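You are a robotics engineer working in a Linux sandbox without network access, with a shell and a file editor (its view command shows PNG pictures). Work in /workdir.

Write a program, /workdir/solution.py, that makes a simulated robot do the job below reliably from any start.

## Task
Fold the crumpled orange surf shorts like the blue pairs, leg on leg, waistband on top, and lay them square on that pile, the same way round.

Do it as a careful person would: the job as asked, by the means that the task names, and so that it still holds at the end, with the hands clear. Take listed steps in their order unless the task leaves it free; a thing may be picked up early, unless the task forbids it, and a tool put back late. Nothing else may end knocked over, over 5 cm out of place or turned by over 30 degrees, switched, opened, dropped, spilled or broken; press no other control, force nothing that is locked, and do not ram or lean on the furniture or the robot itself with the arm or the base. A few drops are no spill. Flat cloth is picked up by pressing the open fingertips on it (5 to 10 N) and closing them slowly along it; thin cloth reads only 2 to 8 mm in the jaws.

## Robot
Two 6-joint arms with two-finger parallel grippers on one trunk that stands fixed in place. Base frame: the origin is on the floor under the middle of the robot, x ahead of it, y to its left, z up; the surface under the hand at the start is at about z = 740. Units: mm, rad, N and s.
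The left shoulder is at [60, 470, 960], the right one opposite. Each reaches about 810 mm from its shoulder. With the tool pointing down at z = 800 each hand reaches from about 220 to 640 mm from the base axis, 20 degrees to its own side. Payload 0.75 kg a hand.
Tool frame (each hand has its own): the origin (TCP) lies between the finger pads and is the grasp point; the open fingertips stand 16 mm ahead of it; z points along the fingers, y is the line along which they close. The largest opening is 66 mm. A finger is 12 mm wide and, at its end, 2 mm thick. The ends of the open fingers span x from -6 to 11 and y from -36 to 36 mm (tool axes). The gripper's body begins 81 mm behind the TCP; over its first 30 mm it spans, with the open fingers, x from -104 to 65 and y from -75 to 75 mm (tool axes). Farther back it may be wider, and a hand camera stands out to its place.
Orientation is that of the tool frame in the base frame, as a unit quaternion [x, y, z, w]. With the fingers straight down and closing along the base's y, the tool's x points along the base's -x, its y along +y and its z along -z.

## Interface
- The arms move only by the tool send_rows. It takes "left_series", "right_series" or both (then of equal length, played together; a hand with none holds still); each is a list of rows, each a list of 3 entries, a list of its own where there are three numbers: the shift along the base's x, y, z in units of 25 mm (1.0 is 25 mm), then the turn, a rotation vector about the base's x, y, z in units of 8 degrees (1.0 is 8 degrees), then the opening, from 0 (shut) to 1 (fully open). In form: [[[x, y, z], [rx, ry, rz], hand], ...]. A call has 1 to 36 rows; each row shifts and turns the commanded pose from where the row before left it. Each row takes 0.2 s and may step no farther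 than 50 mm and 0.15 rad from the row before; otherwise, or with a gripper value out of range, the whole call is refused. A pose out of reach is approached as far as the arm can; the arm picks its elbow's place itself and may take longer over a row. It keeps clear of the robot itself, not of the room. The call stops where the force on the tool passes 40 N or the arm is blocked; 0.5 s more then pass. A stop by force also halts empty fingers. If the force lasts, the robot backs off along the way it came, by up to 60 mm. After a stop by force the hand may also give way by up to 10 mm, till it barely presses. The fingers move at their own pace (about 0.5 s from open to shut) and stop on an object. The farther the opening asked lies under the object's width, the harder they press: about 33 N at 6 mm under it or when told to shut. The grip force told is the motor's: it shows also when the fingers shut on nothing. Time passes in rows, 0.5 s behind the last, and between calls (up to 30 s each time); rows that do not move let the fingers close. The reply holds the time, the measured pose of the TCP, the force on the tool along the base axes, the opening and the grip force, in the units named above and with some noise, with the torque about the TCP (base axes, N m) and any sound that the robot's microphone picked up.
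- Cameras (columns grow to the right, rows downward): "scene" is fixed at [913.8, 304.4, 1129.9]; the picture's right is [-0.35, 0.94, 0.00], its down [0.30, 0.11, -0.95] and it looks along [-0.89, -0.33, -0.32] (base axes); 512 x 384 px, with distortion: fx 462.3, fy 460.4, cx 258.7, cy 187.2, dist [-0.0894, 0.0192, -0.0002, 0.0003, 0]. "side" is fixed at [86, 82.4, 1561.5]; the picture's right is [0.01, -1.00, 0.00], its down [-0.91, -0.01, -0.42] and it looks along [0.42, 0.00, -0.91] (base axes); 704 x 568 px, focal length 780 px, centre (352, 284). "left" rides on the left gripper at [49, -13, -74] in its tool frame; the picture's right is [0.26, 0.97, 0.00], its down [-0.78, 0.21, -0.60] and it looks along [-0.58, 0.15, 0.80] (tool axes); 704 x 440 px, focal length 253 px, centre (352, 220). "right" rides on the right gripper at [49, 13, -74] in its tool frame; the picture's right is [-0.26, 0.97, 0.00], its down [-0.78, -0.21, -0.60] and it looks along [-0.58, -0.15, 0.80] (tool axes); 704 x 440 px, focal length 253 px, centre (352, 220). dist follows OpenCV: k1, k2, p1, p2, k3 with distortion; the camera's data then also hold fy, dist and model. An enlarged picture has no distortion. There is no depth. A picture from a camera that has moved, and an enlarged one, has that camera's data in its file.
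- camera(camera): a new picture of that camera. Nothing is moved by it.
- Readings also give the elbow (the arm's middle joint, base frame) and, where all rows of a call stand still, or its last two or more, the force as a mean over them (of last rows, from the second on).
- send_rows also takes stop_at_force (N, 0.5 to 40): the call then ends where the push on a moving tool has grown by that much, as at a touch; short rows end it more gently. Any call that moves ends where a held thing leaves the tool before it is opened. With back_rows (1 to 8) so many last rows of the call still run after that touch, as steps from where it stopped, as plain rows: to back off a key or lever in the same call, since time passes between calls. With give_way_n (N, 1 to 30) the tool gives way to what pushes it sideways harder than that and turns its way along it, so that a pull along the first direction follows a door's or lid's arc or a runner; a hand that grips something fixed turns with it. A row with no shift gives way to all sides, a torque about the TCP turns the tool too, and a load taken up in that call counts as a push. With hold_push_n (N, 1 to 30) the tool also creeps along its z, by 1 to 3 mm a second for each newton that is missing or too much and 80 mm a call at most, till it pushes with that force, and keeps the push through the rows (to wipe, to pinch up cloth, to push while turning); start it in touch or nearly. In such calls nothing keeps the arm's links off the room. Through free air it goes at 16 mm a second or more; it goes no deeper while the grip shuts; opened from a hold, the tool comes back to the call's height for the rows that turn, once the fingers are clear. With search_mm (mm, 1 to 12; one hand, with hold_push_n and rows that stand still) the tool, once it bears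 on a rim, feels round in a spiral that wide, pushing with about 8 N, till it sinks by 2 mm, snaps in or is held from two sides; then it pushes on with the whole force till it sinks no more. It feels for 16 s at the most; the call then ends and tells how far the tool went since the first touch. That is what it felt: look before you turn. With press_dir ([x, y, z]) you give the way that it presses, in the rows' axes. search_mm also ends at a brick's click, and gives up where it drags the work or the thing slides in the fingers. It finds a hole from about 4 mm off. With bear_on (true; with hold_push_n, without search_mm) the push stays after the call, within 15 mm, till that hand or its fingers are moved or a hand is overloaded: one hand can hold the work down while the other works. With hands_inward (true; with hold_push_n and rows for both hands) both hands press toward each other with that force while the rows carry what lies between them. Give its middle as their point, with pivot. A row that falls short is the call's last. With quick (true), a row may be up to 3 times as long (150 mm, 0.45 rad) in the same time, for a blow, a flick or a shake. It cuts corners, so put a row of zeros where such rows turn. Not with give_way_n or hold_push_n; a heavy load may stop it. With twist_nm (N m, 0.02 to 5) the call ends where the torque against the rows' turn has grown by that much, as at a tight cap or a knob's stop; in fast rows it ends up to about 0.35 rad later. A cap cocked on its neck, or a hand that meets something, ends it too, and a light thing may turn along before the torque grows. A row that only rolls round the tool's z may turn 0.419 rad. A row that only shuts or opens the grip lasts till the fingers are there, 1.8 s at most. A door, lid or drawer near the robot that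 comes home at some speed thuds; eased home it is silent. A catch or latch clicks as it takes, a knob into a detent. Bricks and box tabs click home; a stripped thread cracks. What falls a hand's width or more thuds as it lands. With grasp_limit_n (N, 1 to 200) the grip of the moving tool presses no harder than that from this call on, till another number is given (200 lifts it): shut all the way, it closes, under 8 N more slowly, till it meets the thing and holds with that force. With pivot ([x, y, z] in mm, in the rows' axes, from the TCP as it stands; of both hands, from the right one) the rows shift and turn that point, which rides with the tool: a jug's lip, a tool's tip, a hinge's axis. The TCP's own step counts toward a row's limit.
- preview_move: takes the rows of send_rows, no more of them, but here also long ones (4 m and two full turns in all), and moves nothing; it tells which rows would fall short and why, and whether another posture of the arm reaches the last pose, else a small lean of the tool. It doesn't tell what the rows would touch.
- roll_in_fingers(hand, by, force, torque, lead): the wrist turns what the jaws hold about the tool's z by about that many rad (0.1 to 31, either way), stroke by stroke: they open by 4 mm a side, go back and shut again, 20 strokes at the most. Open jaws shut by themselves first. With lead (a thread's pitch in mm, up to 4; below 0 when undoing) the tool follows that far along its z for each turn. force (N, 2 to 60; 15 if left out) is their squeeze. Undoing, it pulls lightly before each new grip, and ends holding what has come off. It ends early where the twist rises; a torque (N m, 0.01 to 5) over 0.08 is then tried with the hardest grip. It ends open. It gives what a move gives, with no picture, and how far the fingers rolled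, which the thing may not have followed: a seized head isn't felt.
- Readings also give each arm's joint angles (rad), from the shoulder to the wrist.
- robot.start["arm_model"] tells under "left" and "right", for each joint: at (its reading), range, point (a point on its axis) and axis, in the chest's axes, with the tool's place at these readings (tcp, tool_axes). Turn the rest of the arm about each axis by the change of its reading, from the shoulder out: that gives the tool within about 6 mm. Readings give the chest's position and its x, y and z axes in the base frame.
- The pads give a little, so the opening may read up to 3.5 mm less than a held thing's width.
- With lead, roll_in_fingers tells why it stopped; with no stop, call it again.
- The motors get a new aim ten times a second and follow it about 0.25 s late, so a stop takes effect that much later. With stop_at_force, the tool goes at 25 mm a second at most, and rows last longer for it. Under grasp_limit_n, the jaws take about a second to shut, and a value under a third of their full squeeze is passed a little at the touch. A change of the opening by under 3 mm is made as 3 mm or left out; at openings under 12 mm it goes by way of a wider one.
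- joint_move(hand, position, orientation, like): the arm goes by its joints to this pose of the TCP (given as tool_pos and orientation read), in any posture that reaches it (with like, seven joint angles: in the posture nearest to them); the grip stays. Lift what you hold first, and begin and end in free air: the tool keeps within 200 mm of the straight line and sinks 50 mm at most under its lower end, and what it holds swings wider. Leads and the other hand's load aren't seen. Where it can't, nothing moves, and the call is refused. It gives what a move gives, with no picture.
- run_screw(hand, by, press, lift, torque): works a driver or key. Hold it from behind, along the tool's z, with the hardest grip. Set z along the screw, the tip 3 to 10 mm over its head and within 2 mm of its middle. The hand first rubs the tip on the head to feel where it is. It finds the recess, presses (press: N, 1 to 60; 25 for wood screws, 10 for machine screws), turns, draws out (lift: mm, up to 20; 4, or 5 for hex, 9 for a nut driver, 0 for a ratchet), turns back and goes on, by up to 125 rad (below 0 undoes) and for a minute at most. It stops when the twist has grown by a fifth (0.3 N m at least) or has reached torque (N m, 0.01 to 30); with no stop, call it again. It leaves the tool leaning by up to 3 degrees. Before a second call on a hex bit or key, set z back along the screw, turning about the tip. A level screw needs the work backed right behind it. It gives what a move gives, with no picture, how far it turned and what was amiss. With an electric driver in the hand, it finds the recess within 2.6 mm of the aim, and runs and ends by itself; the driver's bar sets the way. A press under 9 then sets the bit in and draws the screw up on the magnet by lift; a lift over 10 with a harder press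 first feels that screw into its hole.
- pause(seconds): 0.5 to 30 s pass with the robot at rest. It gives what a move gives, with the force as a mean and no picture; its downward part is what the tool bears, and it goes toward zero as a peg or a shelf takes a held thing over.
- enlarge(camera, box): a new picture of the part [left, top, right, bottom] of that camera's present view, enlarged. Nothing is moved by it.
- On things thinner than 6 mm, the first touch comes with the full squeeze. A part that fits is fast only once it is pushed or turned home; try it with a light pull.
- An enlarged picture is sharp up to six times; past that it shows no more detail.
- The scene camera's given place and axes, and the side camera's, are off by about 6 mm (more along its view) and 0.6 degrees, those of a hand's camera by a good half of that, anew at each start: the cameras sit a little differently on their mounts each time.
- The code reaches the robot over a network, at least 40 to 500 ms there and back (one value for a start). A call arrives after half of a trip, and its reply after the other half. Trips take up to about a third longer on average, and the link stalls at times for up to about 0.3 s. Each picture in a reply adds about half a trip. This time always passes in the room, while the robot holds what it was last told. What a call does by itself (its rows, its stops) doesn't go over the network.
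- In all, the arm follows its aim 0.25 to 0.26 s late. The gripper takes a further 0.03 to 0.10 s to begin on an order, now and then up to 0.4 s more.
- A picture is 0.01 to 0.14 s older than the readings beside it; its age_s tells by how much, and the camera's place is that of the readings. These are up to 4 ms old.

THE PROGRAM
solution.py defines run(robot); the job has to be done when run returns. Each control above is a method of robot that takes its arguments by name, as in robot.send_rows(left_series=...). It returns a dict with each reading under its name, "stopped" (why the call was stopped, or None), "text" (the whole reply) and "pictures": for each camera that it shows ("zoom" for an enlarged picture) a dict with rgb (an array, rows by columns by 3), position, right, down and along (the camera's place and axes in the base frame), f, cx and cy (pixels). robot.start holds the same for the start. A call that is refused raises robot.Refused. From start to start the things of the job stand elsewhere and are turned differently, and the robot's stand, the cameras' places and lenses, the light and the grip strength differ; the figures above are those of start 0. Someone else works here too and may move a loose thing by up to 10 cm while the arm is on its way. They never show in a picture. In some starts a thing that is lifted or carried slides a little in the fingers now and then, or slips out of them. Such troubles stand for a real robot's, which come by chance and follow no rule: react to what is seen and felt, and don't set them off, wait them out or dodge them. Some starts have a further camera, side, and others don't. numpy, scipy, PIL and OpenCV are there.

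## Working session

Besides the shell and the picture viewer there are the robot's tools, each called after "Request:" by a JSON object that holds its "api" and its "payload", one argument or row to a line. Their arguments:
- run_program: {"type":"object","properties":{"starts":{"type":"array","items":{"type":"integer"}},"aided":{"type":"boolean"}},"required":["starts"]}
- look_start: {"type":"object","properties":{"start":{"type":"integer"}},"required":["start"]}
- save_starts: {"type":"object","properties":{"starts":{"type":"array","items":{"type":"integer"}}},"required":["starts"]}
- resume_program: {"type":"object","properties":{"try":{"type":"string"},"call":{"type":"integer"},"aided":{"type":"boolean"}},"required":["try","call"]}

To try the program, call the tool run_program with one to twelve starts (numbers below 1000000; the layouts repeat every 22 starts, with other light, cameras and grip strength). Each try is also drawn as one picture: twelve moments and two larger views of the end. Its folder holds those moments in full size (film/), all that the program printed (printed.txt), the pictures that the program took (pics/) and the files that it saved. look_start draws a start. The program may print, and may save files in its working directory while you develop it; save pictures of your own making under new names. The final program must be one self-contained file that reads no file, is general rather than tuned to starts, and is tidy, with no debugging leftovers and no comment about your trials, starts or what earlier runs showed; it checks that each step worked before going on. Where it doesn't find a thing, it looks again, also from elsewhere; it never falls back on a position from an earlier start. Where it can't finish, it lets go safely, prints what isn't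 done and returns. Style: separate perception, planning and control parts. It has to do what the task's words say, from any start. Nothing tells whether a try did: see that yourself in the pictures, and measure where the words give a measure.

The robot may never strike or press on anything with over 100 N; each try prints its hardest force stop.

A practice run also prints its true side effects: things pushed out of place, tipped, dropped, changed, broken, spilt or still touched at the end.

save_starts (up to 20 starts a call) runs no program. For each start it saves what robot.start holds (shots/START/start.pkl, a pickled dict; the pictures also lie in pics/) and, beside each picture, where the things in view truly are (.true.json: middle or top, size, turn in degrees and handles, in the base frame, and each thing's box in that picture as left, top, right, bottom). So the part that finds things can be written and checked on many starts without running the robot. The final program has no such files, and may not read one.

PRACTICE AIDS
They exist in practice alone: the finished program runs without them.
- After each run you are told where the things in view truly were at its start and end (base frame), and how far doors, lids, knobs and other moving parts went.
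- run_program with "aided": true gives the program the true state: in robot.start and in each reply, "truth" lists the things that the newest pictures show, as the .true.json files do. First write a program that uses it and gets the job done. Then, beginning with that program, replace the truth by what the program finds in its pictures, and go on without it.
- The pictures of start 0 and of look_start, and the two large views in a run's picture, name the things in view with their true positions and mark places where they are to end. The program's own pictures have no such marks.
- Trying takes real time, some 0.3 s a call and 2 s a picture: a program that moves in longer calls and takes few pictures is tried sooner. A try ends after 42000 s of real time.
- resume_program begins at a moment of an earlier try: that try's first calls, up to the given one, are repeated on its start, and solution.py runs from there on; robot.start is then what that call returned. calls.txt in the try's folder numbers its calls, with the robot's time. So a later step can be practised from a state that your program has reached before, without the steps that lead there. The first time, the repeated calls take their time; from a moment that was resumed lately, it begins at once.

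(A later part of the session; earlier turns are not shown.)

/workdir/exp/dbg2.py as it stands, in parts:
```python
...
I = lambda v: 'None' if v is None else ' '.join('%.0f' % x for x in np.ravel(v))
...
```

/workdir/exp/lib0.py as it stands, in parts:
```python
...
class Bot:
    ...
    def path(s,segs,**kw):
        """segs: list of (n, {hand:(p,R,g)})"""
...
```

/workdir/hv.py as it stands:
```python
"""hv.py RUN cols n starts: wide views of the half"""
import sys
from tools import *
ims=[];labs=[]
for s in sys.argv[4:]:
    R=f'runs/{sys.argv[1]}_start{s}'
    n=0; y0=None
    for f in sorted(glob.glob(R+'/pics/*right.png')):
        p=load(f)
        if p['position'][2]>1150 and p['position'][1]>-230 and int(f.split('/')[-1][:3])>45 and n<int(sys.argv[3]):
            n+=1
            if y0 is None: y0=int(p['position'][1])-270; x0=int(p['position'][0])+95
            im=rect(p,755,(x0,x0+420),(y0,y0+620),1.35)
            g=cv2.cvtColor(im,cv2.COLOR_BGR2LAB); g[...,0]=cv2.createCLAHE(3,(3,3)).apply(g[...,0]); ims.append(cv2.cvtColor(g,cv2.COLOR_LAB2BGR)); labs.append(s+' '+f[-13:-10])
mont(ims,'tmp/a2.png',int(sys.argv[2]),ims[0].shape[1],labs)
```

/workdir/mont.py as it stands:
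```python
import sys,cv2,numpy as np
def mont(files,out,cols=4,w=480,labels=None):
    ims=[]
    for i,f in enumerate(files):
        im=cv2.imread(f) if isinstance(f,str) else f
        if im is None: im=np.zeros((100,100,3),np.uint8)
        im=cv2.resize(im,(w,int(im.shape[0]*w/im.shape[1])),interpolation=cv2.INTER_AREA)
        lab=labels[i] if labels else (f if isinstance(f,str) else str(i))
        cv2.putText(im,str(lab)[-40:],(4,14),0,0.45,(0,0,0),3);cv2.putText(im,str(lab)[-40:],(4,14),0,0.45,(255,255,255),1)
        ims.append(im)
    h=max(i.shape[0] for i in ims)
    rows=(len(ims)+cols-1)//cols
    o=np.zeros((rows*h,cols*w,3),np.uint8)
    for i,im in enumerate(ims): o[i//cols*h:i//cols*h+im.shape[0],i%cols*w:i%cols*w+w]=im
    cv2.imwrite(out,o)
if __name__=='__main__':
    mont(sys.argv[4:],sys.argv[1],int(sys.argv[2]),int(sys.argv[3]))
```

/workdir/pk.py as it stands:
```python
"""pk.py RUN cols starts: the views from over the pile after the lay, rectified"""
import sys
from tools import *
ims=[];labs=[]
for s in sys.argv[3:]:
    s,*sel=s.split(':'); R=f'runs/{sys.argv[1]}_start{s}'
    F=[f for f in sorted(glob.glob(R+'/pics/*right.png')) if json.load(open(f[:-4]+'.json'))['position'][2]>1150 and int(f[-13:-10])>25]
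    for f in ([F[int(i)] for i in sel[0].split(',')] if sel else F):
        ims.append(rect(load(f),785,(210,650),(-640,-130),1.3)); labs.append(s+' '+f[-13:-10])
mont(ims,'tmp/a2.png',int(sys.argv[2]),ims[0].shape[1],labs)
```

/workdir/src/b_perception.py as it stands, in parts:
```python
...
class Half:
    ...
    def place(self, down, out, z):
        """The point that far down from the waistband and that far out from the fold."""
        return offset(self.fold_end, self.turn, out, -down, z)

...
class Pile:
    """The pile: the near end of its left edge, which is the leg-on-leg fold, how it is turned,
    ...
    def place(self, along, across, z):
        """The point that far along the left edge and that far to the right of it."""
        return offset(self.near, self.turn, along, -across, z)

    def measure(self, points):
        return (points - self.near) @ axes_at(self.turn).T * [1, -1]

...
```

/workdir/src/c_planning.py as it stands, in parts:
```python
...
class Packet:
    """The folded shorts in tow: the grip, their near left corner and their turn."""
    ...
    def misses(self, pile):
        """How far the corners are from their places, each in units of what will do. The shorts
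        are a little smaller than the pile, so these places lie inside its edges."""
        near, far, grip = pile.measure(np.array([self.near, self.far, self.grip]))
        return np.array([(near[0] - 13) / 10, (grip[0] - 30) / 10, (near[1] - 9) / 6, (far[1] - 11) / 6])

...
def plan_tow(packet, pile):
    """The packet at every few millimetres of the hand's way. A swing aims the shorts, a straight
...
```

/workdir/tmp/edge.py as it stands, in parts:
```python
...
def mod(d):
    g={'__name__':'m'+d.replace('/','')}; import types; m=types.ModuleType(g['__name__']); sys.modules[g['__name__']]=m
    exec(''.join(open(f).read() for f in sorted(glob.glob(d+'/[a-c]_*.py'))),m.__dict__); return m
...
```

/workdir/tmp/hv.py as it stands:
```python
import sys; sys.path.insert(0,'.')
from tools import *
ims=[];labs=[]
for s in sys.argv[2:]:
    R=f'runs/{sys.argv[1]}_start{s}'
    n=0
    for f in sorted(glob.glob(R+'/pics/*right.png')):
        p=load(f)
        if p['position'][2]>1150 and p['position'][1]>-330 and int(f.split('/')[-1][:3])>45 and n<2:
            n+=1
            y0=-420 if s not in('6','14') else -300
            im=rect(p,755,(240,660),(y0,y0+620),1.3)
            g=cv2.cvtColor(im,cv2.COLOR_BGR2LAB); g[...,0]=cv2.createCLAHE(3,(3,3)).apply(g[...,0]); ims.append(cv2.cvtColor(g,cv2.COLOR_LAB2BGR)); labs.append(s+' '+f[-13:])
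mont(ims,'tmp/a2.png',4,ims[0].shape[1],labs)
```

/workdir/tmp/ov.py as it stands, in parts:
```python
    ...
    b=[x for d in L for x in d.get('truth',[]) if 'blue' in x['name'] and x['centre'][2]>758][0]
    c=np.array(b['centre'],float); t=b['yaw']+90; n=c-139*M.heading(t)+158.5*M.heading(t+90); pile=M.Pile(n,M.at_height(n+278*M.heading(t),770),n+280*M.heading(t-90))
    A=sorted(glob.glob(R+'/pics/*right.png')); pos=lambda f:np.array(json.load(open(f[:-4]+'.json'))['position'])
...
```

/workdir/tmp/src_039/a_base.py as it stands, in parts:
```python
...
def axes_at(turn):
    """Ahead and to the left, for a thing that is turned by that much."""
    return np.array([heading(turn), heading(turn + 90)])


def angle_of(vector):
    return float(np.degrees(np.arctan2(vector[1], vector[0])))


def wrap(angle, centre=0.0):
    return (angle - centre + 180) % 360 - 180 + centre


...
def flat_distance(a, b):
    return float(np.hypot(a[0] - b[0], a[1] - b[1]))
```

Request:
{"api": "run_program", "payload": {
  "starts": [23,25,29,31,33,35,36,37,41,43,52,50],
  "aided": true
}}

```text
start 23: the program ran to its end; ended at 156 s after 115 calls; force stops 0; side effects: none; picture: runs/040_start23/film.png
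truly, at the start (base frame, mm): orange surf shorts middle [470.0, 75.0, 767.0], its own corners (two of the hem, then the upper outer ends) [[508.0, 32.0, 741.0], [521.0, 155.0, 741.0], [515.0, 98.0, 753.0], [558.0, 61.0, 741.0]], the middle of its top edge [516.0, 210.0, 773.0], 24% lying open; folded blue shorts middle [436.0, -410.0, 764.0], turned -89.0 degrees; folded blue shorts middle [428.0, -413.0, 748.0], turned -91.0 degrees
truly, at the end (base frame, mm): orange surf shorts middle [437.0, -390.0, 783.0], its own corners (two of the hem, then the upper outer ends) [[502.0, -538.0, 774.0], [507.0, -561.0, 785.0], [594.0, -439.0, 781.0], [567.0, -438.0, 811.0]], the middle of its top edge [579.0, -269.0, 802.0], 30% lying open
variant 0; pile 294 -254 err 6 1, 6 -3, 1 -6; waist True 4.5/17; pinch lean 10 4.0/33 4.8/5; wipe z 762; draw 0 52; 
 half t92 turn -3 x 295 gap 393 W -6 185 O 474 302 side 494 | err N -14 12 W 4 10 O 467 285 , 464 297 dW 19 top 810; roll -1.4; pinch lean 1 7.2/6 8.5/33; span 188 3.5/33 7.8/32; laid 7.2/31; 
g 229 97 K 53 -18 t51 N 209 -214 L316; g 235 145 K 59 17 t52 N 214 -179 L276; g 219 184 K 58 41 t47 N 231 -141 L224; g 189 216 K 53 52 t38 N 251 -103 L176; g 139 226 K 45 38 t24 N 285 -67 L120; g 89 218 K 42 13 t11 N 305 -36 L68; g 50 207 K 41 -6 t-0 N 319 -5 L28; g 34 221 K 26 8 t-0 N 304 9 L8; 
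 over -17 13 1 -14 hems 230 true -16 17 -2 -13 off | O 203 286, O 210 304, W 295 190, W 270 188, N 284 20 top 817 t 147.2; draw -2 -22; 
 over -17 11 1 -8 hems 227 true -23 18 -2 -6 off | O 203 288, O 207 311, W 296 190, W 269 189, N 284 20 top 817 t 155.1; The shorts lie folded on the pile.

start 25: the program ran to its end; ended at 197 s after 120 calls; force stops 0; side effects: none; picture: runs/040_start25/film.png
truly, at the start (base frame, mm): orange surf shorts middle [474.0, 66.0, 767.0], its own corners (two of the hem, then the upper outer ends) [[513.0, 24.0, 741.0], [522.0, 148.0, 741.0], [519.0, 90.0, 753.0], [562.0, 54.0, 741.0]], the middle of its top edge [516.0, 203.0, 773.0], 24% lying open; folded blue shorts middle [436.0, -360.0, 764.0], turned -89.0 degrees; folded blue shorts middle [428.0, -363.0, 748.0], turned -91.0 degrees
truly, at the end (base frame, mm): orange surf shorts middle [428.0, -336.0, 783.0], its own corners (two of the hem, then the upper outer ends) [[487.0, -496.0, 778.0], [509.0, -483.0, 775.0], [575.0, -391.0, 778.0], [567.0, -389.0, 809.0]], the middle of its top edge [574.0, -217.0, 794.0], 30% lying open
variant 0; pile 294 -204 err -0 3, -1 10, 9 -10; waist True 5.1/12; pinch lean 14 4.4/33 5.3/33; wipe z 762; draw 0 58; 
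 half t119 turn -3 x 298 gap 386 W 3 187 O 463 295 side 473 | err N -7 8 W 7 7 O 468 266 , 482 246 dW 12 top 813; roll 2.2; pinch lean 2 3.6/33 8.2/15; span 189 3.4/33 7.0/11; laid 6.8/11; 
g 227 100 K 38 -22 t49 N 210 -216 L328; g 237 146 K 49 5 t48 N 220 -183 L288; g 196 170 K 46 -4 t35 N 257 -151 L232; g 167 200 K 44 9 t27 N 271 -108 L172; g 123 212 K 40 9 t16 N 289 -64 L112; g 74 206 K 39 -6 t5 N 299 -27 L56; g 45 204 K 34 -7 t-1 N 309 -3 L24; g 30 220 K 17 10 t-0 N 293 11 L4; 
 over -10 9 3 -21 hems 236 true -8 3 -3 -34 off | O 187 283, O 209 271, W 277 191, W 269 189, N 279 18 top 816 t 186.8; draw -1 -29; 
 over -11 9 3 -20 hems 227 true -8 2 -3 -23 OK | O 188 294, O 210 282, W 277 191, W 269 189, N 279 17 top 816 t 195.8; The shorts lie folded on the pile.

start 29: the program ran to its end; ended at 142 s after 128 calls; force stops 0; side effects: none; picture: runs/040_start29/film.png
truly, at the start (base frame, mm): orange surf shorts middle [488.0, 18.0, 767.0], its own corners (two of the hem, then the upper outer ends) [[536.0, -14.0, 741.0], [515.0, 108.0, 741.0], [525.0, 51.0, 753.0], [576.0, 28.0, 741.0]], the middle of its top edge [496.0, 160.0, 773.0], 24% lying open; folded blue shorts middle [436.0, -410.0, 764.0], turned -89.0 degrees; folded blue shorts middle [428.0, -413.0, 748.0], turned -91.0 degrees
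truly, at the end (base frame, mm): orange surf shorts middle [431.0, -394.0, 783.0], its own corners (two of the hem, then the upper outer ends) [[467.0, -566.0, 785.0], [490.0, -553.0, 787.0], [582.0, -441.0, 779.0], [568.0, -448.0, 809.0]], the middle of its top edge [583.0, -277.0, 798.0], 31% lying open
variant 0; pile 294 -254 err 7 -3, 7 -11, -5 -10; waist True 4.8/22; pinch lean 0 4.8/23 7.7/18; wipe z 762; draw 0 48; 
 half t91 turn -4 x 285 gap 386 W 9 182 O 489 312 side 497 | err N -12 15 W -2 5 O 469 293 , 476 269 dW 8 top 803; roll -4.6; pinch lean 5 3.8/25 8.3/14; span 186 3.8/26 8.0/13; laid 7.3/11; 
g 231 89 K 49 -4 t56 N 186 -204 L356; g 240 136 K 51 41 t57 N 184 -166 L324; g 255 186 K 72 96 t59 N 200 -117 L284; g 244 222 K 73 117 t54 N 220 -83 L236; g 196 239 K 59 97 t40 N 254 -64 L184; g 144 235 K 49 64 t27 N 270 -48 L132; g 97 221 K 44 29 t14 N 287 -31 L80; g 55 203 K 45 -1 t1 N 301 -6 L32; g 36 209 K 37 1 t-2 N 304 10 L16; g 29 216 K 29 9 t-2 N 296 16 L4; 
 over -1 12 1 -3 hems 213 true -2 10 -6 -2 OK | O 167 315, O 190 302, W 284 192, W 270 199, N 288 28 top 816 t 141.5; The shorts lie folded on the pile.

start 31: the program ran to its end; ended at 172 s after 132 calls; force stops 0; side effects: none; picture: runs/040_start31/film.png
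truly, at the start (base frame, mm): orange surf shorts middle [478.0, 160.0, 767.0], its own corners (two of the hem, then the upper outer ends) [[530.0, 135.0, 741.0], [491.0, 254.0, 741.0], [510.0, 199.0, 753.0], [564.0, 183.0, 741.0]], the middle of its top edge [465.0, 302.0, 774.0], 24% lying open; folded blue shorts middle [436.0, -310.0, 764.0], turned -89.0 degrees; folded blue shorts middle [428.0, -313.0, 748.0], turned -91.0 degrees
truly, at the end (base frame, mm): orange surf shorts middle [432.0, -299.0, 784.0], its own corners (two of the hem, then the upper outer ends) [[468.0, -468.0, 775.0], [519.0, -445.0, 771.0], [558.0, -356.0, 775.0], [569.0, -353.0, 809.0]], the middle of its top edge [577.0, -178.0, 801.0], 30% lying open
variant 0; pile 294 -154 err 2 10, 2 6, -1 2; draw 0 -94; waist True 4.9/21; pinch lean 4 4.9/22 3.5/33; wipe z 762; draw 0 45; 
 half t114 turn -4 x 294 gap 392 W -2 182 O 460 293 side 475 | err N -3 16 W -0 13 O 449 278 , 481 257 dW 12 top 806; roll -1.1; pinch lean 18 3.5/33 8.1/30; span 173 3.5/33 7.0/27; laid 4.6/33; 
g 216 94 K 37 -17 t54 N 178 -210 L364; g 230 139 K 44 28 t58 N 170 -176 L336; g 240 190 K 57 89 t63 N 168 -125 L312; g 259 238 K 74 147 t66 N 174 -73 L268; g 216 259 K 54 135 t52 N 209 -63 L208; g 166 264 K 37 107 t37 N 248 -53 L152; g 115 256 K 27 80 t24 N 273 -28 L100; g 68 238 K 22 49 t12 N 281 -4 L52; g 44 223 K 21 32 t5 N 284 11 L24; g 28 211 K 23 20 t-0 N 289 22 L4; 
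 over 4 9 -8 1 hems 222 true 4 4 -14 0 OK | O 168 317, O 220 295, W 260 207, W 271 204, N 282 29 top 817 t 171.9; The shorts lie folded on the pile.

start 33: the program ran to its end; ended at 134 s after 120 calls; force stops 0; side effects: none; picture: runs/040_start33/film.png
truly, at the start (base frame, mm): orange surf shorts middle [469.0, 63.0, 767.0], its own corners (two of the hem, then the upper outer ends) [[505.0, 19.0, 741.0], [520.0, 143.0, 741.0], [514.0, 85.0, 753.0], [556.0, 47.0, 741.0]], the middle of its top edge [516.0, 197.0, 773.0], 24% lying open; folded blue shorts middle [436.0, -410.0, 764.0], turned -89.0 degrees; folded blue shorts middle [428.0, -413.0, 748.0], turned -91.0 degrees
truly, at the end (base frame, mm): orange surf shorts middle [434.0, -394.0, 782.0], its own corners (two of the hem, then the upper outer ends) [[481.0, -565.0, 776.0], [497.0, -549.0, 792.0], [581.0, -448.0, 779.0], [569.0, -445.0, 809.0]], the middle of its top edge [583.0, -270.0, 799.0], 30% lying open
variant 0; pile 294 -254 err 2 1, 1 4, 4 -6; waist True 5.6/3; pinch lean 12 5.6/4 6.5/16; wipe z 762; draw 0 63; 
 half t85 turn -2 x 294 gap 394 W 7 187 O 467 297 side 473 | err N -5 6 W 5 -1 O 466 283 , 470 254 dW 12 top 799; roll -1.3; pinch lean 1 10.2/32 7.8/30; span 192 9.9/31 7.4/28; laid 7.4/28; 
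g 230 100 K 41 -20 t50 N 206 -216 L328; g 234 145 K 47 12 t49 N 211 -180 L288; g 218 186 K 47 36 t45 N 226 -140 L232; g 199 222 K 44 60 t39 N 237 -99 L184; g 151 237 K 37 46 t25 N 272 -66 L128; g 100 233 K 35 24 t13 N 295 -36 L72; g 63 223 K 34 8 t3 N 308 -7 L32; g 40 220 K 32 3 t-2 N 307 12 L12; g 35 224 K 27 7 t-2 N 302 16 L4; 
 over -13 11 -1 -5 hems 218 true -16 10 -2 -4 OK | O 181 313, O 198 298, W 283 198, W 271 195, N 288 20 top 816 t 133.6; The shorts lie folded on the pile.

start 35: the program ran to its end; ended at 204 s after 140 calls; force stops 0; side effects: none; picture: runs/040_start35/film.png
truly, at the start (base frame, mm): orange surf shorts middle [498.0, 135.0, 767.0], its own corners (two of the hem, then the upper outer ends) [[531.0, 88.0, 741.0], [556.0, 210.0, 741.0], [545.0, 153.0, 753.0], [584.0, 112.0, 741.0]], the middle of its top edge [557.0, 265.0, 774.0], 24% lying open; folded blue shorts middle [486.0, -360.0, 764.0], turned -89.0 degrees; folded blue shorts middle [478.0, -363.0, 748.0], turned -91.0 degrees
truly, at the end (base frame, mm): orange surf shorts middle [491.0, -338.0, 785.0], its own corners (two of the hem, then the upper outer ends) [[503.0, -485.0, 774.0], [569.0, -501.0, 774.0], [626.0, -404.0, 772.0], [631.0, -419.0, 793.0]], the middle of its top edge [657.0, -238.0, 789.0], 31% lying open
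variant 0; pile 344 -204 err 3 -1, 3 -4, -2 -10; draw -18 -163; waist True 4.8/29; pinch lean 0 4.8/29 6.0/25; wipe z 762; 
 half t123 turn -7 x 349 gap 371 W -15 191 O 467 297 side 493 | err N -17 15 W 5 23 O 428 258 , 456 278 dW 13 top 816; roll -4.0; pinch lean 22 4.1/10 8.4/14; span 208 3.8/10 7.2/11; laid 7.2/10; 
g 242 117 K 50 3 t48 N 227 -195 L308; g 229 156 K 47 25 t44 N 240 -161 L260; g 212 196 K 47 49 t40 N 249 -120 L208; g 179 225 K 43 54 t30 N 268 -76 L156; g 130 231 K 37 34 t17 N 282 -42 L96; g 80 222 K 37 6 t4 N 292 -10 L48; g 57 217 K 37 -4 t-3 N 299 10 L20; g 45 224 K 29 2 t-5 N 308 25 L8; 
 over -16 20 12 -36 hems 237 true -13 33 6 -28 off | O 154 279, O 219 283, W 275 200, W 281 215, N 311 35 top 824 t 184.7; draw -4 -44; 
 over -10 19 9 -18 hems 237 true -8 34 3 -17 off | O 155 284, O 220 300, W 278 205, W 283 220, N 312 40 top 818 t 193.3; draw -2 -26; 
 over -10 18 9 -17 hems 238 true -8 34 3 -16 off | O 154 284, O 220 301, W 278 205, W 283 220, N 312 40 top 818 t 201.8; LET GO; Not done: the shorts lie folded on the pile, but differ from it: far edge by 18 mm

start 36: the program ran to its end; ended at 152 s after 133 calls; force stops 0; side effects: none; picture: runs/040_start36/film.png
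truly, at the start (base frame, mm): orange surf shorts middle [448.0, 134.0, 767.0], its own corners (two of the hem, then the upper outer ends) [[486.0, 91.0, 741.0], [499.0, 214.0, 741.0], [494.0, 157.0, 753.0], [536.0, 120.0, 741.0]], the middle of its top edge [495.0, 269.0, 773.0], 24% lying open
truly, at the end (base frame, mm): orange surf shorts middle [427.0, -392.0, 783.0], its own corners (two of the hem, then the upper outer ends) [[498.0, -541.0, 774.0], [520.0, -532.0, 778.0], [550.0, -461.0, 775.0], [562.0, -451.0, 806.0]], the middle of its top edge [567.0, -274.0, 786.0], 29% lying open
variant 0; pile 294 -254 err 5 0, 5 -5, -2 -10; draw 11 -120; waist True 3.8/26; pinch lean 0 3.8/27 8.4/22; wipe z 762; draw 0 61; 
 half t94 turn -5 x 293 gap 387 W -10 186 O 469 299 side 491 | err N -9 7 W -0 15 O 466 283 , 473 252 dW 8 top 805; roll -2.7; pinch lean 3 3.4/32 7.3/21; span 205 3.4/32 6.8/20; laid 6.6/18; 
g 240 106 K 72 -17 t45 N 243 -188 L300; g 200 126 K 58 -33 t32 N 271 -166 L244; g 173 161 K 61 -21 t24 N 282 -118 L192; g 131 170 K 62 -32 t10 N 303 -74 L128; g 86 171 K 62 -40 t-1 N 303 -36 L76; g 56 201 K 35 -11 t-1 N 293 -5 L32; g 40 218 K 17 7 t-1 N 275 11 L8; 
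 over -11 1 4 -25 hems 229 true -10 -9 -0 -33 off | O 204 284, O 221 268, W 255 201, W 266 189, N 269 12 top 814 t 137.8; draw -3 -33; 
 over -7 2 2 -14 hems 227 true -7 -6 -1 -22 OK | O 199 290, O 221 282, W 252 211, W 264 202, N 272 25 top 814 t 145.1; draw -2 -21; 
 over -8 0 2 -15 hems 228 true -7 -6 -1 -22 OK | O 199 291, O 221 282, W 252 211, W 264 202, N 272 25 top 814 t 152.2; The shorts lie folded on the pile.

start 37: the program ran to its end; ended at 152 s after 119 calls; force stops 0; side effects: none; picture: runs/040_start37/film.png
truly, at the start (base frame, mm): orange surf shorts middle [465.0, 72.0, 767.0], its own corners (two of the hem, then the upper outer ends) [[511.0, 37.0, 741.0], [497.0, 160.0, 741.0], [504.0, 103.0, 753.0], [554.0, 77.0, 741.0]], the middle of its top edge [481.0, 213.0, 773.0], 24% lying open; folded blue shorts middle [436.0, -410.0, 764.0], turned -89.0 degrees; folded blue shorts middle [428.0, -413.0, 748.0], turned -91.0 degrees
truly, at the end (base frame, mm): orange surf shorts middle [414.0, -392.0, 783.0], its own corners (two of the hem, then the upper outer ends) [[459.0, -563.0, 784.0], [487.0, -562.0, 779.0], [545.0, -452.0, 777.0], [546.0, -431.0, 811.0]], the middle of its top edge [546.0, -266.0, 794.0], 29% lying open
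variant 0; pile 294 -254 err 5 -1, 5 -5, -1 -7; waist True 3.2/30; pinch lean 0 3.2/30 5.3/20; wipe z 762; draw 0 51; 
 half t91 turn -5 x 301 gap 380 W 7 189 O 482 307 side 489 | err N -13 23 W 4 6 O 470 279 , 483 272 dW 18 top 808; roll -3.8; pinch lean 4 3.5/33 7.4/18; span 199 3.4/33 6.7/16; laid 6.6/16; 
g 237 103 K 57 -14 t49 N 178 -188 L316; g 221 139 K 54 -5 t49 N 198 -169 L284; g 204 177 K 61 23 t46 N 214 -133 L224; g 179 211 K 52 43 t38 N 226 -95 L168; g 130 224 K 46 33 t24 N 250 -57 L120; g 80 219 K 43 9 t11 N 270 -35 L68; g 40 207 K 42 -9 t0 N 284 -10 L32; g 24 222 K 25 5 t1 N 265 2 L12; g 18 227 K 19 11 t1 N 259 5 L4; 
 over 7 -14 1 -10 hems 211 true 14 -27 -7 -9 off | O 160 308, O 188 307, W 247 200, W 249 179, N 251 14 top 818 t 144.3; draw -2 -18; 
 over 8 -16 0 -7 hems 208 true 15 -26 -7 -6 off | O 159 311, O 187 310, W 247 201, W 249 180, N 252 15 top 818 t 151.9; The shorts lie folded on the pile.

start 41: the program ran to its end; ended at 181 s after 136 calls; force stops 0; side effects: none; picture: runs/040_start41/film.png
truly, at the start (base frame, mm): orange surf shorts middle [452.0, 200.0, 767.0], its own corners (two of the hem, then the upper outer ends) [[504.0, 173.0, 741.0], [469.0, 293.0, 741.0], [486.0, 237.0, 753.0], [539.0, 219.0, 741.0]], the middle of its top edge [445.0, 342.0, 773.0], 24% lying open; folded blue shorts middle [436.0, -310.0, 764.0], turned -89.0 degrees; folded blue shorts middle [428.0, -313.0, 748.0], turned -91.0 degrees
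truly, at the end (base frame, mm): orange surf shorts middle [436.0, -290.0, 784.0], its own corners (two of the hem, then the upper outer ends) [[470.0, -436.0, 780.0], [516.0, -437.0, 776.0], [583.0, -351.0, 772.0], [584.0, -343.0, 809.0]], the middle of its top edge [586.0, -175.0, 794.0], 30% lying open
variant 0; pile 294 -154 err 4 7, 4 8, 6 -4; draw 0 -118; waist True 4.0/28; pinch lean 6 4.0/28 2.8/33; wipe z 762; draw 0 60; 
 half t110 turn -2 x 293 gap 385 W -2 185 O 455 290 side 468 | err N -8 9 W 5 10 O 444 242 , 448 215 dW 18 top 813; roll 0.3; pinch lean 20 11.2/31 7.8/25; span 186 10.5/28 7.4/25; laid 7.4/24; 
g 224 102 K 44 -17 t47 N 224 -212 L312; g 231 148 K 47 11 t47 N 226 -178 L276; g 210 189 K 46 31 t40 N 240 -134 L220; g 177 217 K 40 42 t32 N 261 -96 L160; g 134 233 K 33 41 t21 N 286 -59 L108; g 84 227 K 29 24 t10 N 300 -23 L60; g 49 215 K 26 11 t2 N 305 1 L20; g 36 214 K 23 8 t-1 N 302 13 L8; 
 over -14 23 2 -27 hems 238 true -16 15 -4 -35 off | O 173 267, O 218 261, W 283 196, W 285 188, N 291 21 top 816 t 163.4; draw -2 -35; 
 over -13 27 0 -16 hems 233 true -16 16 -4 -34 off | O 170 282, O 217 283, W 285 200, W 286 192, N 291 24 top 816 t 171.2; draw -2 -24; 
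 over -13 26 -0 -15 hems 234 true -16 16 -5 -31 off | O 171 284, O 217 286, W 285 201, W 286 193, N 291 25 top 816 t 179.1; LET GO; Not done: the shorts lie folded on the pile, but differ from it: far edge by 26 mm

start 43: the program ran to its end; ended at 144 s after 130 calls; force stops 0; side effects: none; picture: runs/040_start43/film.png
truly, at the start (base frame, mm): orange surf shorts middle [482.0, 81.0, 767.0], its own corners (two of the hem, then the upper outer ends) [[515.0, 34.0, 741.0], [541.0, 155.0, 741.0], [529.0, 99.0, 753.0], [568.0, 58.0, 741.0]], the middle of its top edge [542.0, 210.0, 773.0], 24% lying open; folded blue shorts middle [436.0, -360.0, 764.0], turned -89.0 degrees; folded blue shorts middle [428.0, -363.0, 748.0], turned -91.0 degrees
truly, at the end (base frame, mm): orange surf shorts middle [424.0, -341.0, 783.0], its own corners (two of the hem, then the upper outer ends) [[453.0, -500.0, 777.0], [493.0, -491.0, 783.0], [582.0, -395.0, 777.0], [567.0, -395.0, 811.0]], the middle of its top edge [581.0, -227.0, 803.0], 31% lying open
variant 0; pile 294 -204 err 9 3, 9 -8, -6 -9; draw 0 -86; waist True 3.8/27; pinch lean 2 3.8/26 4.6/5; wipe z 762; draw 0 60; 
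 half t92 turn -3 x 280 gap 393 W 3 191 O 485 309 side 496 | err N -18 12 W 1 1 O 450 285 , 473 276 dW 14 top 808; roll -3.9; pinch lean 6 8.6/25 10.1/25; span 191 7.6/22 6.6/16; laid 6.4/14; 
g 233 101 K 53 -3 t48 N 231 -198 L308; g 242 149 K 65 35 t47 N 246 -157 L260; g 203 172 K 57 21 t34 N 280 -129 L208; g 154 184 K 53 -3 t18 N 312 -89 L148; g 105 175 K 58 -31 t4 N 324 -50 L92; g 65 185 K 47 -31 t-3 N 311 -19 L52; g 43 205 K 25 -13 t-3 N 313 3 L24; g 29 220 K 9 -0 t-3 N 305 18 L4; 
 over 5 12 5 -9 hems 213 true 8 10 2 -18 OK | O 154 299, O 193 284, W 284 196, W 268 196, N 286 28 top 817 t 137.5; draw -2 -17; 
 over 8 8 5 -9 hems 205 true 1 10 2 -18 OK | O 154 299, O 194 290, W 284 196, W 269 196, N 286 28 top 817 t 144.4; The shorts lie folded on the pile.

start 52: the program ran to its end; ended at 139 s after 117 calls; force stops 0; side effects: none; picture: runs/040_start52/film.png
truly, at the start (base frame, mm): orange surf shorts middle [451.0, 93.0, 767.0], its own corners (two of the hem, then the upper outer ends) [[491.0, 52.0, 741.0], [497.0, 177.0, 741.0], [495.0, 119.0, 753.0], [539.0, 84.0, 741.0]], the middle of its top edge [489.0, 231.0, 773.0], 24% lying open
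truly, at the end (base frame, mm): orange surf shorts middle [434.0, -396.0, 783.0], its own corners (two of the hem, then the upper outer ends) [[478.0, -550.0, 774.0], [483.0, -564.0, 790.0], [590.0, -452.0, 778.0], [565.0, -448.0, 813.0]], the middle of its top edge [586.0, -286.0, 790.0], 30% lying open
variant 0; pile 294 -254 err 6 3, 6 3, 5 -10; waist True 4.2/18; pinch lean 13 3.6/31 4.5/31; wipe z 762; draw 0 66; 
 half t86 turn -2 x 282 gap 388 W 10 186 O 476 303 side 480 | err N -24 11 W -3 3 O 472 278 , 470 274 dW 17 top 802; roll -0.1; pinch lean 0 7.2/22 6.9/21; span 195 3.3/31 6.6/21; laid 6.3/20; 
g 234 100 K 53 -4 t56 N 192 -206 L332; g 242 144 K 56 31 t58 N 185 -175 L300; g 253 191 K 68 80 t59 N 192 -128 L268; g 225 220 K 60 83 t50 N 217 -105 L216; g 175 238 K 47 68 t35 N 251 -77 L164; g 124 237 K 39 42 t21 N 277 -51 L108; g 76 225 K 36 18 t9 N 292 -21 L56; g 48 217 K 36 6 t1 N 294 1 L24; g 34 218 K 31 6 t-1 N 296 11 L8; g 30 222 K 28 9 t-1 N 293 14 L4; 
 over -6 13 -3 -2 hems 203 true -9 14 -14 0 OK | O 179 299, O 183 313, W 292 203, W 267 199, N 291 37 top 818 t 138.7; The shorts lie folded on the pile.

start 50: the program ran to its end; ended at 212 s after 158 calls; force stops 0; side effects: none; picture: runs/040_start50/film.png
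truly, at the start (base frame, mm): orange surf shorts middle [447.0, 39.0, 767.0], its own corners (two of the hem, then the upper outer ends) [[496.0, 9.0, 741.0], [471.0, 130.0, 741.0], [483.0, 74.0, 753.0], [535.0, 52.0, 741.0]], the middle of its top edge [449.0, 181.0, 773.0], 24% lying open; folded blue shorts middle [436.0, -410.0, 764.0], turned -89.0 degrees; folded blue shorts middle [428.0, -413.0, 748.0], turned -91.0 degrees
truly, at the end (base frame, mm): orange surf shorts middle [440.0, -387.0, 783.0], its own corners (two of the hem, then the upper outer ends) [[517.0, -529.0, 777.0], [549.0, -503.0, 767.0], [575.0, -451.0, 776.0], [571.0, -449.0, 810.0]], the middle of its top edge [577.0, -272.0, 798.0], 29% lying open
variant 0; pile 294 -254 err -5 1, -6 13, 10 -7; waist True 4.3/31; pinch lean 0 4.3/31 6.1/18; wipe z 762; 
 half t108 turn -3 x 292 gap 363 W -2 188 O 453 288 side 466 | err N -13 13 W 4 19 O 443 247 , 455 225 dW 13 top 809; wipe z 762; 
 half t125 turn -2 x 294 gap 357 W -2 188 O 451 287 side 463 | err N -13 11 W 3 21 O 446 243 , 461 218 dW 11 top 808; wipe z 762; draw 0 48; 
 half t148 turn -3 x 293 gap 387 W -3 188 O 459 293 side 474 | err N -8 16 W 5 20 O 461 255 , 485 223 dW 12 top 800; roll 2.3; pinch lean 2 4.0/33 7.6/24; span 180 3.6/33 6.5/22; laid 6.1/19; 
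g 218 101 K 32 -25 t48 N 193 -202 L328; g 222 149 K 27 4 t46 N 196 -169 L284; g 226 200 K 37 55 t46 N 203 -118 L232; g 202 236 K 38 70 t38 N 227 -77 L184; g 151 247 K 31 54 t24 N 262 -48 L124; g 101 237 K 28 30 t11 N 283 -21 L68; g 64 221 K 30 11 t2 N 288 1 L28; g 43 219 K 26 5 t-3 N 285 17 L8; 
 over -18 13 7 -23 hems 229 true -23 4 -12 -29 off | O 217 275, O 250 249, W 276 201, W 273 199, N 282 22 top 817 t 203.9; draw -1 -31; 
 over -19 12 6 -22 hems 232 true -24 4 -13 -25 off | O 218 279, O 250 253, W 277 202, W 273 200, N 282 23 top 817 t 211.8; The shorts lie folded on the pile.
```

```bash
cd /workdir && sed -i 's/pile=M.Pile(n,M.at_height(n+278\*M.heading(t),770),n+280\*M.heading(t-90))/pile=M.Pile(n,t,n+280*M.heading(t-90))/' tmp/ov.py && python tmp/ov.py 'runs/040_start*' && python pk.py 040 4 23:-1 25:-1 29:-1 31:-1 33:-1 35:-1 36:-1 37:-1 41:-1 43:-1 50:-1 52:-1
```

```text
040_start23  blue    4  276   -1  303 dpos    0    1   -0 | over  -19   10    1   -9 true  -23   18   -2   -6
040_start25  blue    3  276   -1  306 dpos    4    5    0 | over  -11    8    3  -21 true   -8    2   -4  -22
040_start29  blue    5  275   -1  302 dpos    2    0    0 | over   -2   12    1   -4 true   -2   10   -6   -2
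040_start31  blue    1  279   -1  308 dpos   -0   -3   -0 | over    2   10   -8    2 true    4    4  -14    0
040_start33  blue    3  277   -1  305 dpos   -5   -2   -2 | over  -14   10   -2   -5 true  -16   10   -3   -3
040_start35  blue    4  276   -1  304 dpos    2    5   -1 | over  -11   19    9  -18 true   -8   34    3  -16
040_start36  blue    3  276   -1  305 dpos    3    2   -2 | over   -9    1    3  -16 true   -7   -6   -1  -22
040_start37  blue    5  275   -1  303 dpos    6   -2    4 | over    8  -16    1   -8 true   15  -27   -8   -5
040_start41  blue    4  277   -1  305 dpos    5    4    3 | over  -15   25   -0  -16 true  -16   16   -6  -30
040_start43  blue    4  277   -1  304 dpos    4    1   -0 | over    4    9    3   -8 true    1   10    2  -18
040_start50  blue    3  275   -1  305 dpos   -1    3    4 | over  -19   12    5  -21 true  -24    4  -13  -25
040_start52  blue    3  276   -1  304 dpos   -1    1    0 | over   -8   11   -3   -4 true   -9   14  -14    0
```

View /workdir/tmp/a1.png

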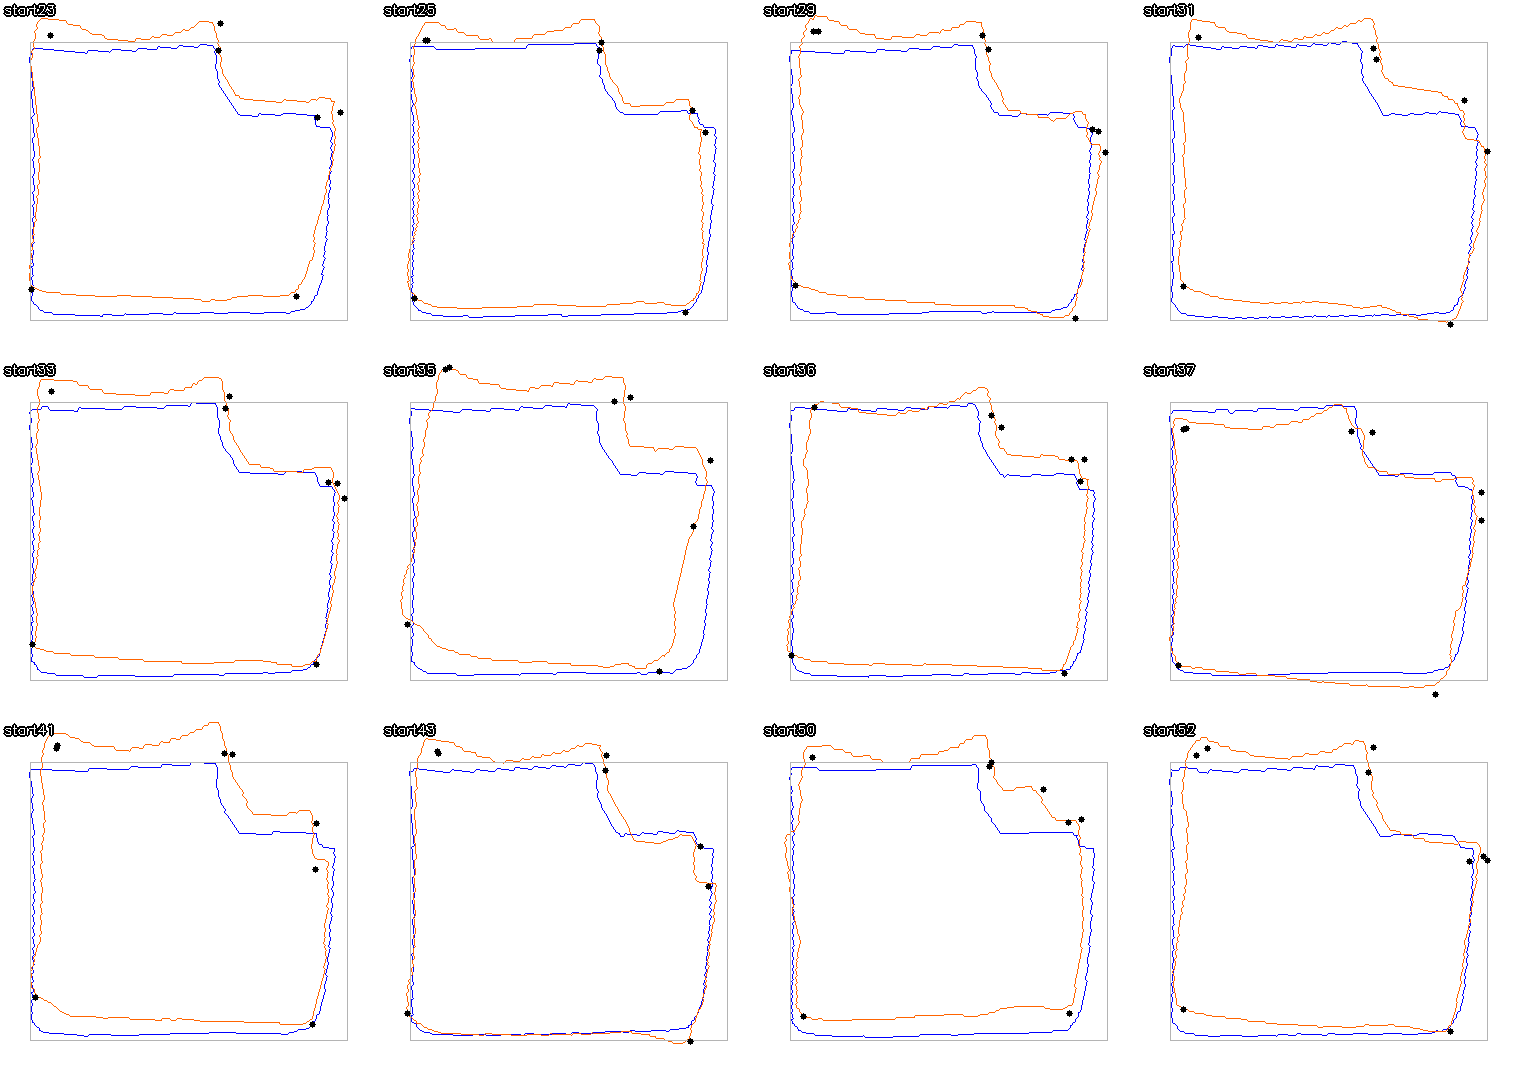

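View /workdir/tmp/a2.png

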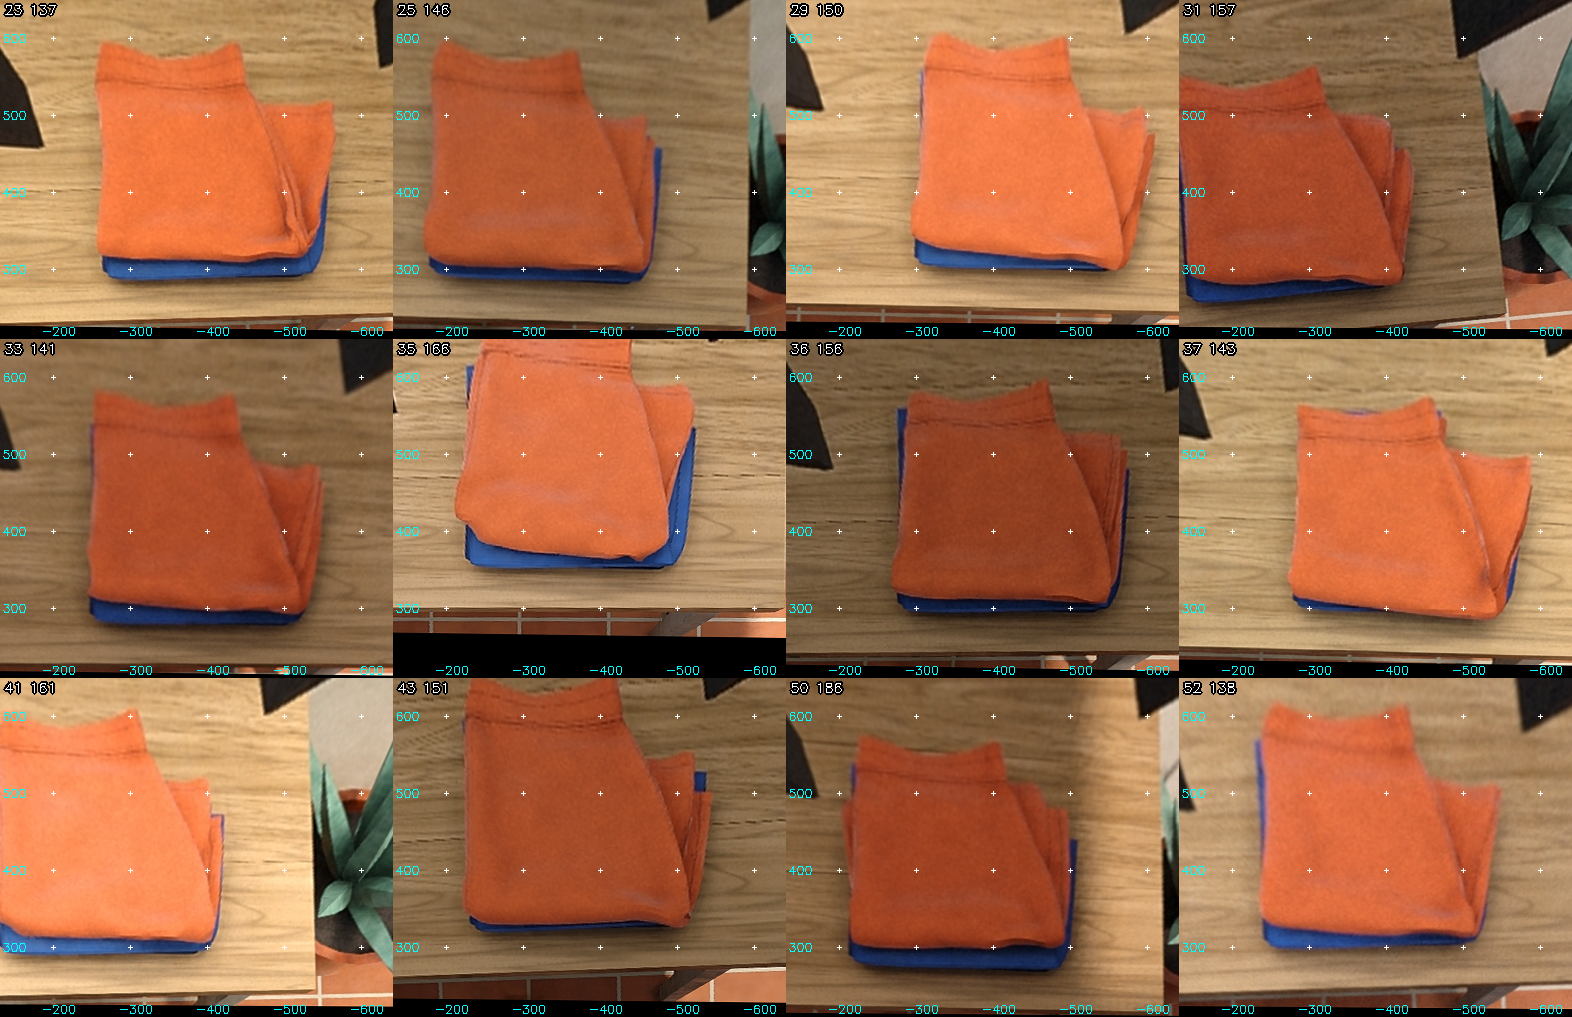

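```bash
cd /workdir && cat > tmp/fit6.py <<'E'
import sys; sys.path.insert(0,'.'); sys.path.insert(0,'tmp'); G=sys.argv[1:]
from edge import mod
import numpy as np, fit5
M=mod('src'); pile=M.Pile(np.array([0.,0,764]),0.,np.zeros(3)); I=lambda v:' '.join('%4.0f'%x for x in np.ravel(v))
from scipy.optimize import least_squares
def towed(s,goal,P):
    for i in range(4):
        g=s.grip+(goal-s.grip)/(4-i); d=M.flat_distance(s.grip,g); bend=M.wrap(s.turn+P[0]-M.angle_of(g-s.grip))
        sw=-np.degrees(d/P[1])*np.clip(bend/P[2],-1,1); bend+=sw/2; sw=-np.degrees(d/P[1])*np.clip(bend/P[2],-1,1)
        s=M.Packet(g,g+np.exp(sw*P[3]/1000)*(s.near-s.grip)[:2]@M.axes_at(sw*(1+P[4])),s.turn+sw)
    return s
def sim(st,P,first=1):
    g,k,t=st[first]; s=M.Packet(pile.place(*g,805),pile.place(*k,0),t); out=[]
    for g,k,t in st[first+1:]:
        s=towed(s,pile.place(*g,805),P); out.append([*(pile.measure(s.near)-k),(s.turn-t)*3])
    return np.array(out)
R={k:v for k,v in fit5.RUNS.items() if len(v)>4}
if __name__=='__main__':
  r=least_squares(lambda P:np.concatenate([sim(st,P).ravel() for st in R.values()]),[223,225,42,.5,0],x_scale=[3,10,5,.3,.02]); print(r.x.round(2))
  for k,st in R.items():
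    q=least_squares(lambda p:np.r_[sim(st,[*p[:2],r.x[2],*p[2:]]).ravel(),(p-r.x[[0,1,3,4]])/[3,10,.5,.03]],r.x[[0,1,3,4]],x_scale=[3,10,.3,.02]).x
    print(k,'t0',st[0][2],'open loop end err',I(sim(st,r.x)[-1]),'| own',I(q[:2]),q[2:].round(2),'| grip',' | '.join('%.0f %.0f'%tuple(fit5.F(t)@(g-k)) for g,k,t in st))
E
python tmp/fit6.py 'runs/040_start*'; python - <<'E'
import sys; sys.path.insert(0,'/workdir'); sys.path.insert(0,'/workdir/tmp'); sys.argv=['x','runs/040_start*']
from fit6 import *
for k,st in R.items():
    print(k,' | '.join('%s'%' '.join('%.0f'%x for x in M.plan_tow(M.Packet(pile.place(*g,805),pile.place(*K,0),t),pile)[-1].misses(pile)*[10,10,6,6]) for g,K,t in st))
E
```

```text
[223.  226.4  41.8   1.1   0. ]
040_start23 t0 51.0 open loop end err    7    8   -0 | own  218  217 [ 0.6 -0. ] | grip 21 209 | 7 217 | 5 215 | 6 213 | 9 210 | 7 210 | 9 213 | 8 213
040_start25 t0 49.0 open loop end err    6  -12   -6 | own  226  235 [2.1 0. ] | grip 32 223 | 21 234 | 23 229 | 23 226 | 24 218 | 16 214 | 15 211 | 13 210
040_start29 t0 56.0 open loop end err  -16   10    5 | own  224  222 [0.8 0.1] | grip 25 203 | 23 210 | 17 203 | 16 200 | 14 197 | 7 195 | 5 199 | 6 204 | 6 208 | 7 207
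040_start31 t0 54.0 open loop end err   14  -11   -6 | own  217  221 [ 2.3 -0. ] | grip 15 210 | 4 217 | -7 209 | -8 206 | 2 204 | 9 203 | 9 197 | 6 194 | 6 192 | 5 191
040_start33 t0 50.0 open loop end err    4    1   -3 | own  223  229 [1.2 0. ] | grip 30 222 | 22 228 | 15 227 | 19 223 | 23 221 | 16 218 | 18 216 | 16 217 | 16 217
040_start35 t0 48.0 open loop end err   -8   11    8 | own  224  221 [0.4 0.1] | grip 44 219 | 40 221 | 32 219 | 32 216 | 31 216 | 28 218 | 32 220 | 35 220
040_start36 t0 45.0 open loop end err  -23   10   15 | own  229  197 [0.1 0.1] | grip 32 206 | 36 210 | 28 212 | 33 211 | 28 211 | 25 212 | 27 211
040_start37 t0 49.0 open loop end err    4    8   -4 | own  219  221 [0.7 0. ] | grip 30 213 | 1 221 | -11 210 | -3 211 | -1 209 | -4 213 | -2 216 | -5 217 | -5 216
040_start41 t0 47.0 open loop end err   19  -10  -17 | own  224  254 [2.3 0. ] | grip 36 213 | 25 228 | 24 226 | 23 221 | 25 215 | 19 209 | 16 205 | 17 206
040_start43 t0 48.0 open loop end err  -16   24   13 | own  224  197 [-0.6  0. ] | grip 43 203 | 37 207 | 37 207 | 38 209 | 33 209 | 29 215 | 29 217 | 31 219
040_start50 t0 48.0 open loop end err    1  -15    3 | own  229  234 [ 2.8 -0. ] | grip 31 223 | 31 241 | 27 237 | 27 232 | 31 225 | 32 217 | 27 211 | 28 213
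040_start52 t0 56.0 open loop end err    9   10   -0 | own  220  221 [ 0.5 -0. ] | grip 15 208 | 3 218 | 0 216 | 1 214 | 7 213 | 9 213 | 7 211 | 8 211 | 7 212 | 6 213
040_start23 -0 2 0 -0 | 5 -4 1 -1 | 6 -5 1 -1 | 8 -3 1 -1 | 11 1 0 1 | 13 1 2 2 | 12 2 2 2 | 10 1 2 0
040_start25 -5 5 -1 1 | -0 1 -0 0 | -1 2 -1 1 | -1 2 -0 1 | -1 3 -0 1 | 3 1 0 1 | 6 0 -0 2 | 4 -0 1 -1
040_start29 -4 1 -0 0 | -4 0 0 0 | -1 -2 1 -0 | 0 -2 1 -0 | 8 2 0 2 | 15 2 1 3 | 18 3 2 3 | 18 4 3 4 | 17 -1 -1 7 | 16 -1 -0 7
040_start31 -1 -3 1 -1 | 4 -7 2 -2 | 7 -13 4 -3 | 5 -14 6 -4 | 7 -7 4 1 | 10 0 2 2 | 10 -0 7 8 | 10 -3 8 8 | 9 -3 9 9 | 10 -2 11 9
040_start33 -4 6 -1 0 | -1 1 -0 0 | 2 -1 0 -0 | 2 1 -0 0 | 6 6 -1 3 | 11 6 0 3 | 13 9 1 4 | 14 5 -1 7 | 14 5 -2 5
040_start35 -10 10 -3 3 | -8 8 -2 2 | -4 6 -2 2 | 1 10 -2 3 | 9 15 0 8 | 12 15 -1 7 | 12 15 -1 11 | 14 13 -5 16
040_start36 -5 6 -1 2 | -7 7 -2 2 | -3 4 -1 1 | -5 6 -2 2 | 2 7 -1 4 | 3 7 0 3 | 2 8 0 3
040_start37 -4 4 -1 1 | 7 -7 2 -2 | 13 -12 3 -3 | 10 -8 1 -4 | 13 -4 1 -1 | 14 -6 3 -1 | 11 -8 2 -0 | 7 -11 2 -5 | 6 -12 2 -5
040_start41 -8 6 -2 2 | -2 3 -1 1 | -1 3 -1 1 | 1 3 -1 1 | 4 7 -1 3 | 8 6 0 3 | 9 5 1 3 | 8 4 1 3
040_start43 -10 9 -2 3 | -7 8 -2 2 | -6 8 -2 2 | -7 9 -2 3 | -1 9 -3 2 | -0 1 -6 6 | -3 -2 -7 5 | -5 -2 -8 5
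040_start50 -7 3 -1 1 | -5 4 -1 1 | -3 3 -1 1 | 0 5 -1 2 | 3 11 -2 4 | 7 14 -1 7 | 11 14 0 7 | 11 11 -2 10
040_start52 1 -2 1 -1 | 6 -7 2 -2 | 6 -9 3 -2 | 7 -7 2 -2 | 9 -2 1 0 | 12 2 1 2 | 14 2 2 2 | 16 5 3 3 | 14 0 1 4 | 15 -0 -0 3
```

```bash
cd /workdir && python hv.py 040 4 1 23 25 29 31 33 35 36 37 41 43 50 52; python - <<'E'
import sys; sys.path.insert(0,'/workdir')
from tools import *
ims=[];labs=[]
for s in (23,25,29,31,33,35,36,37,41,43,50,52):
    f=sorted(glob.glob(f'runs/040_start{s}/pics/*scene.png'))[-1]; im=cv2.imread(f); ims.append(im[40:340,60:460]); labs.append(str(s))
mont(ims,'tmp/a1.png',4,400,labs)
E
```

```text
(no output)
```

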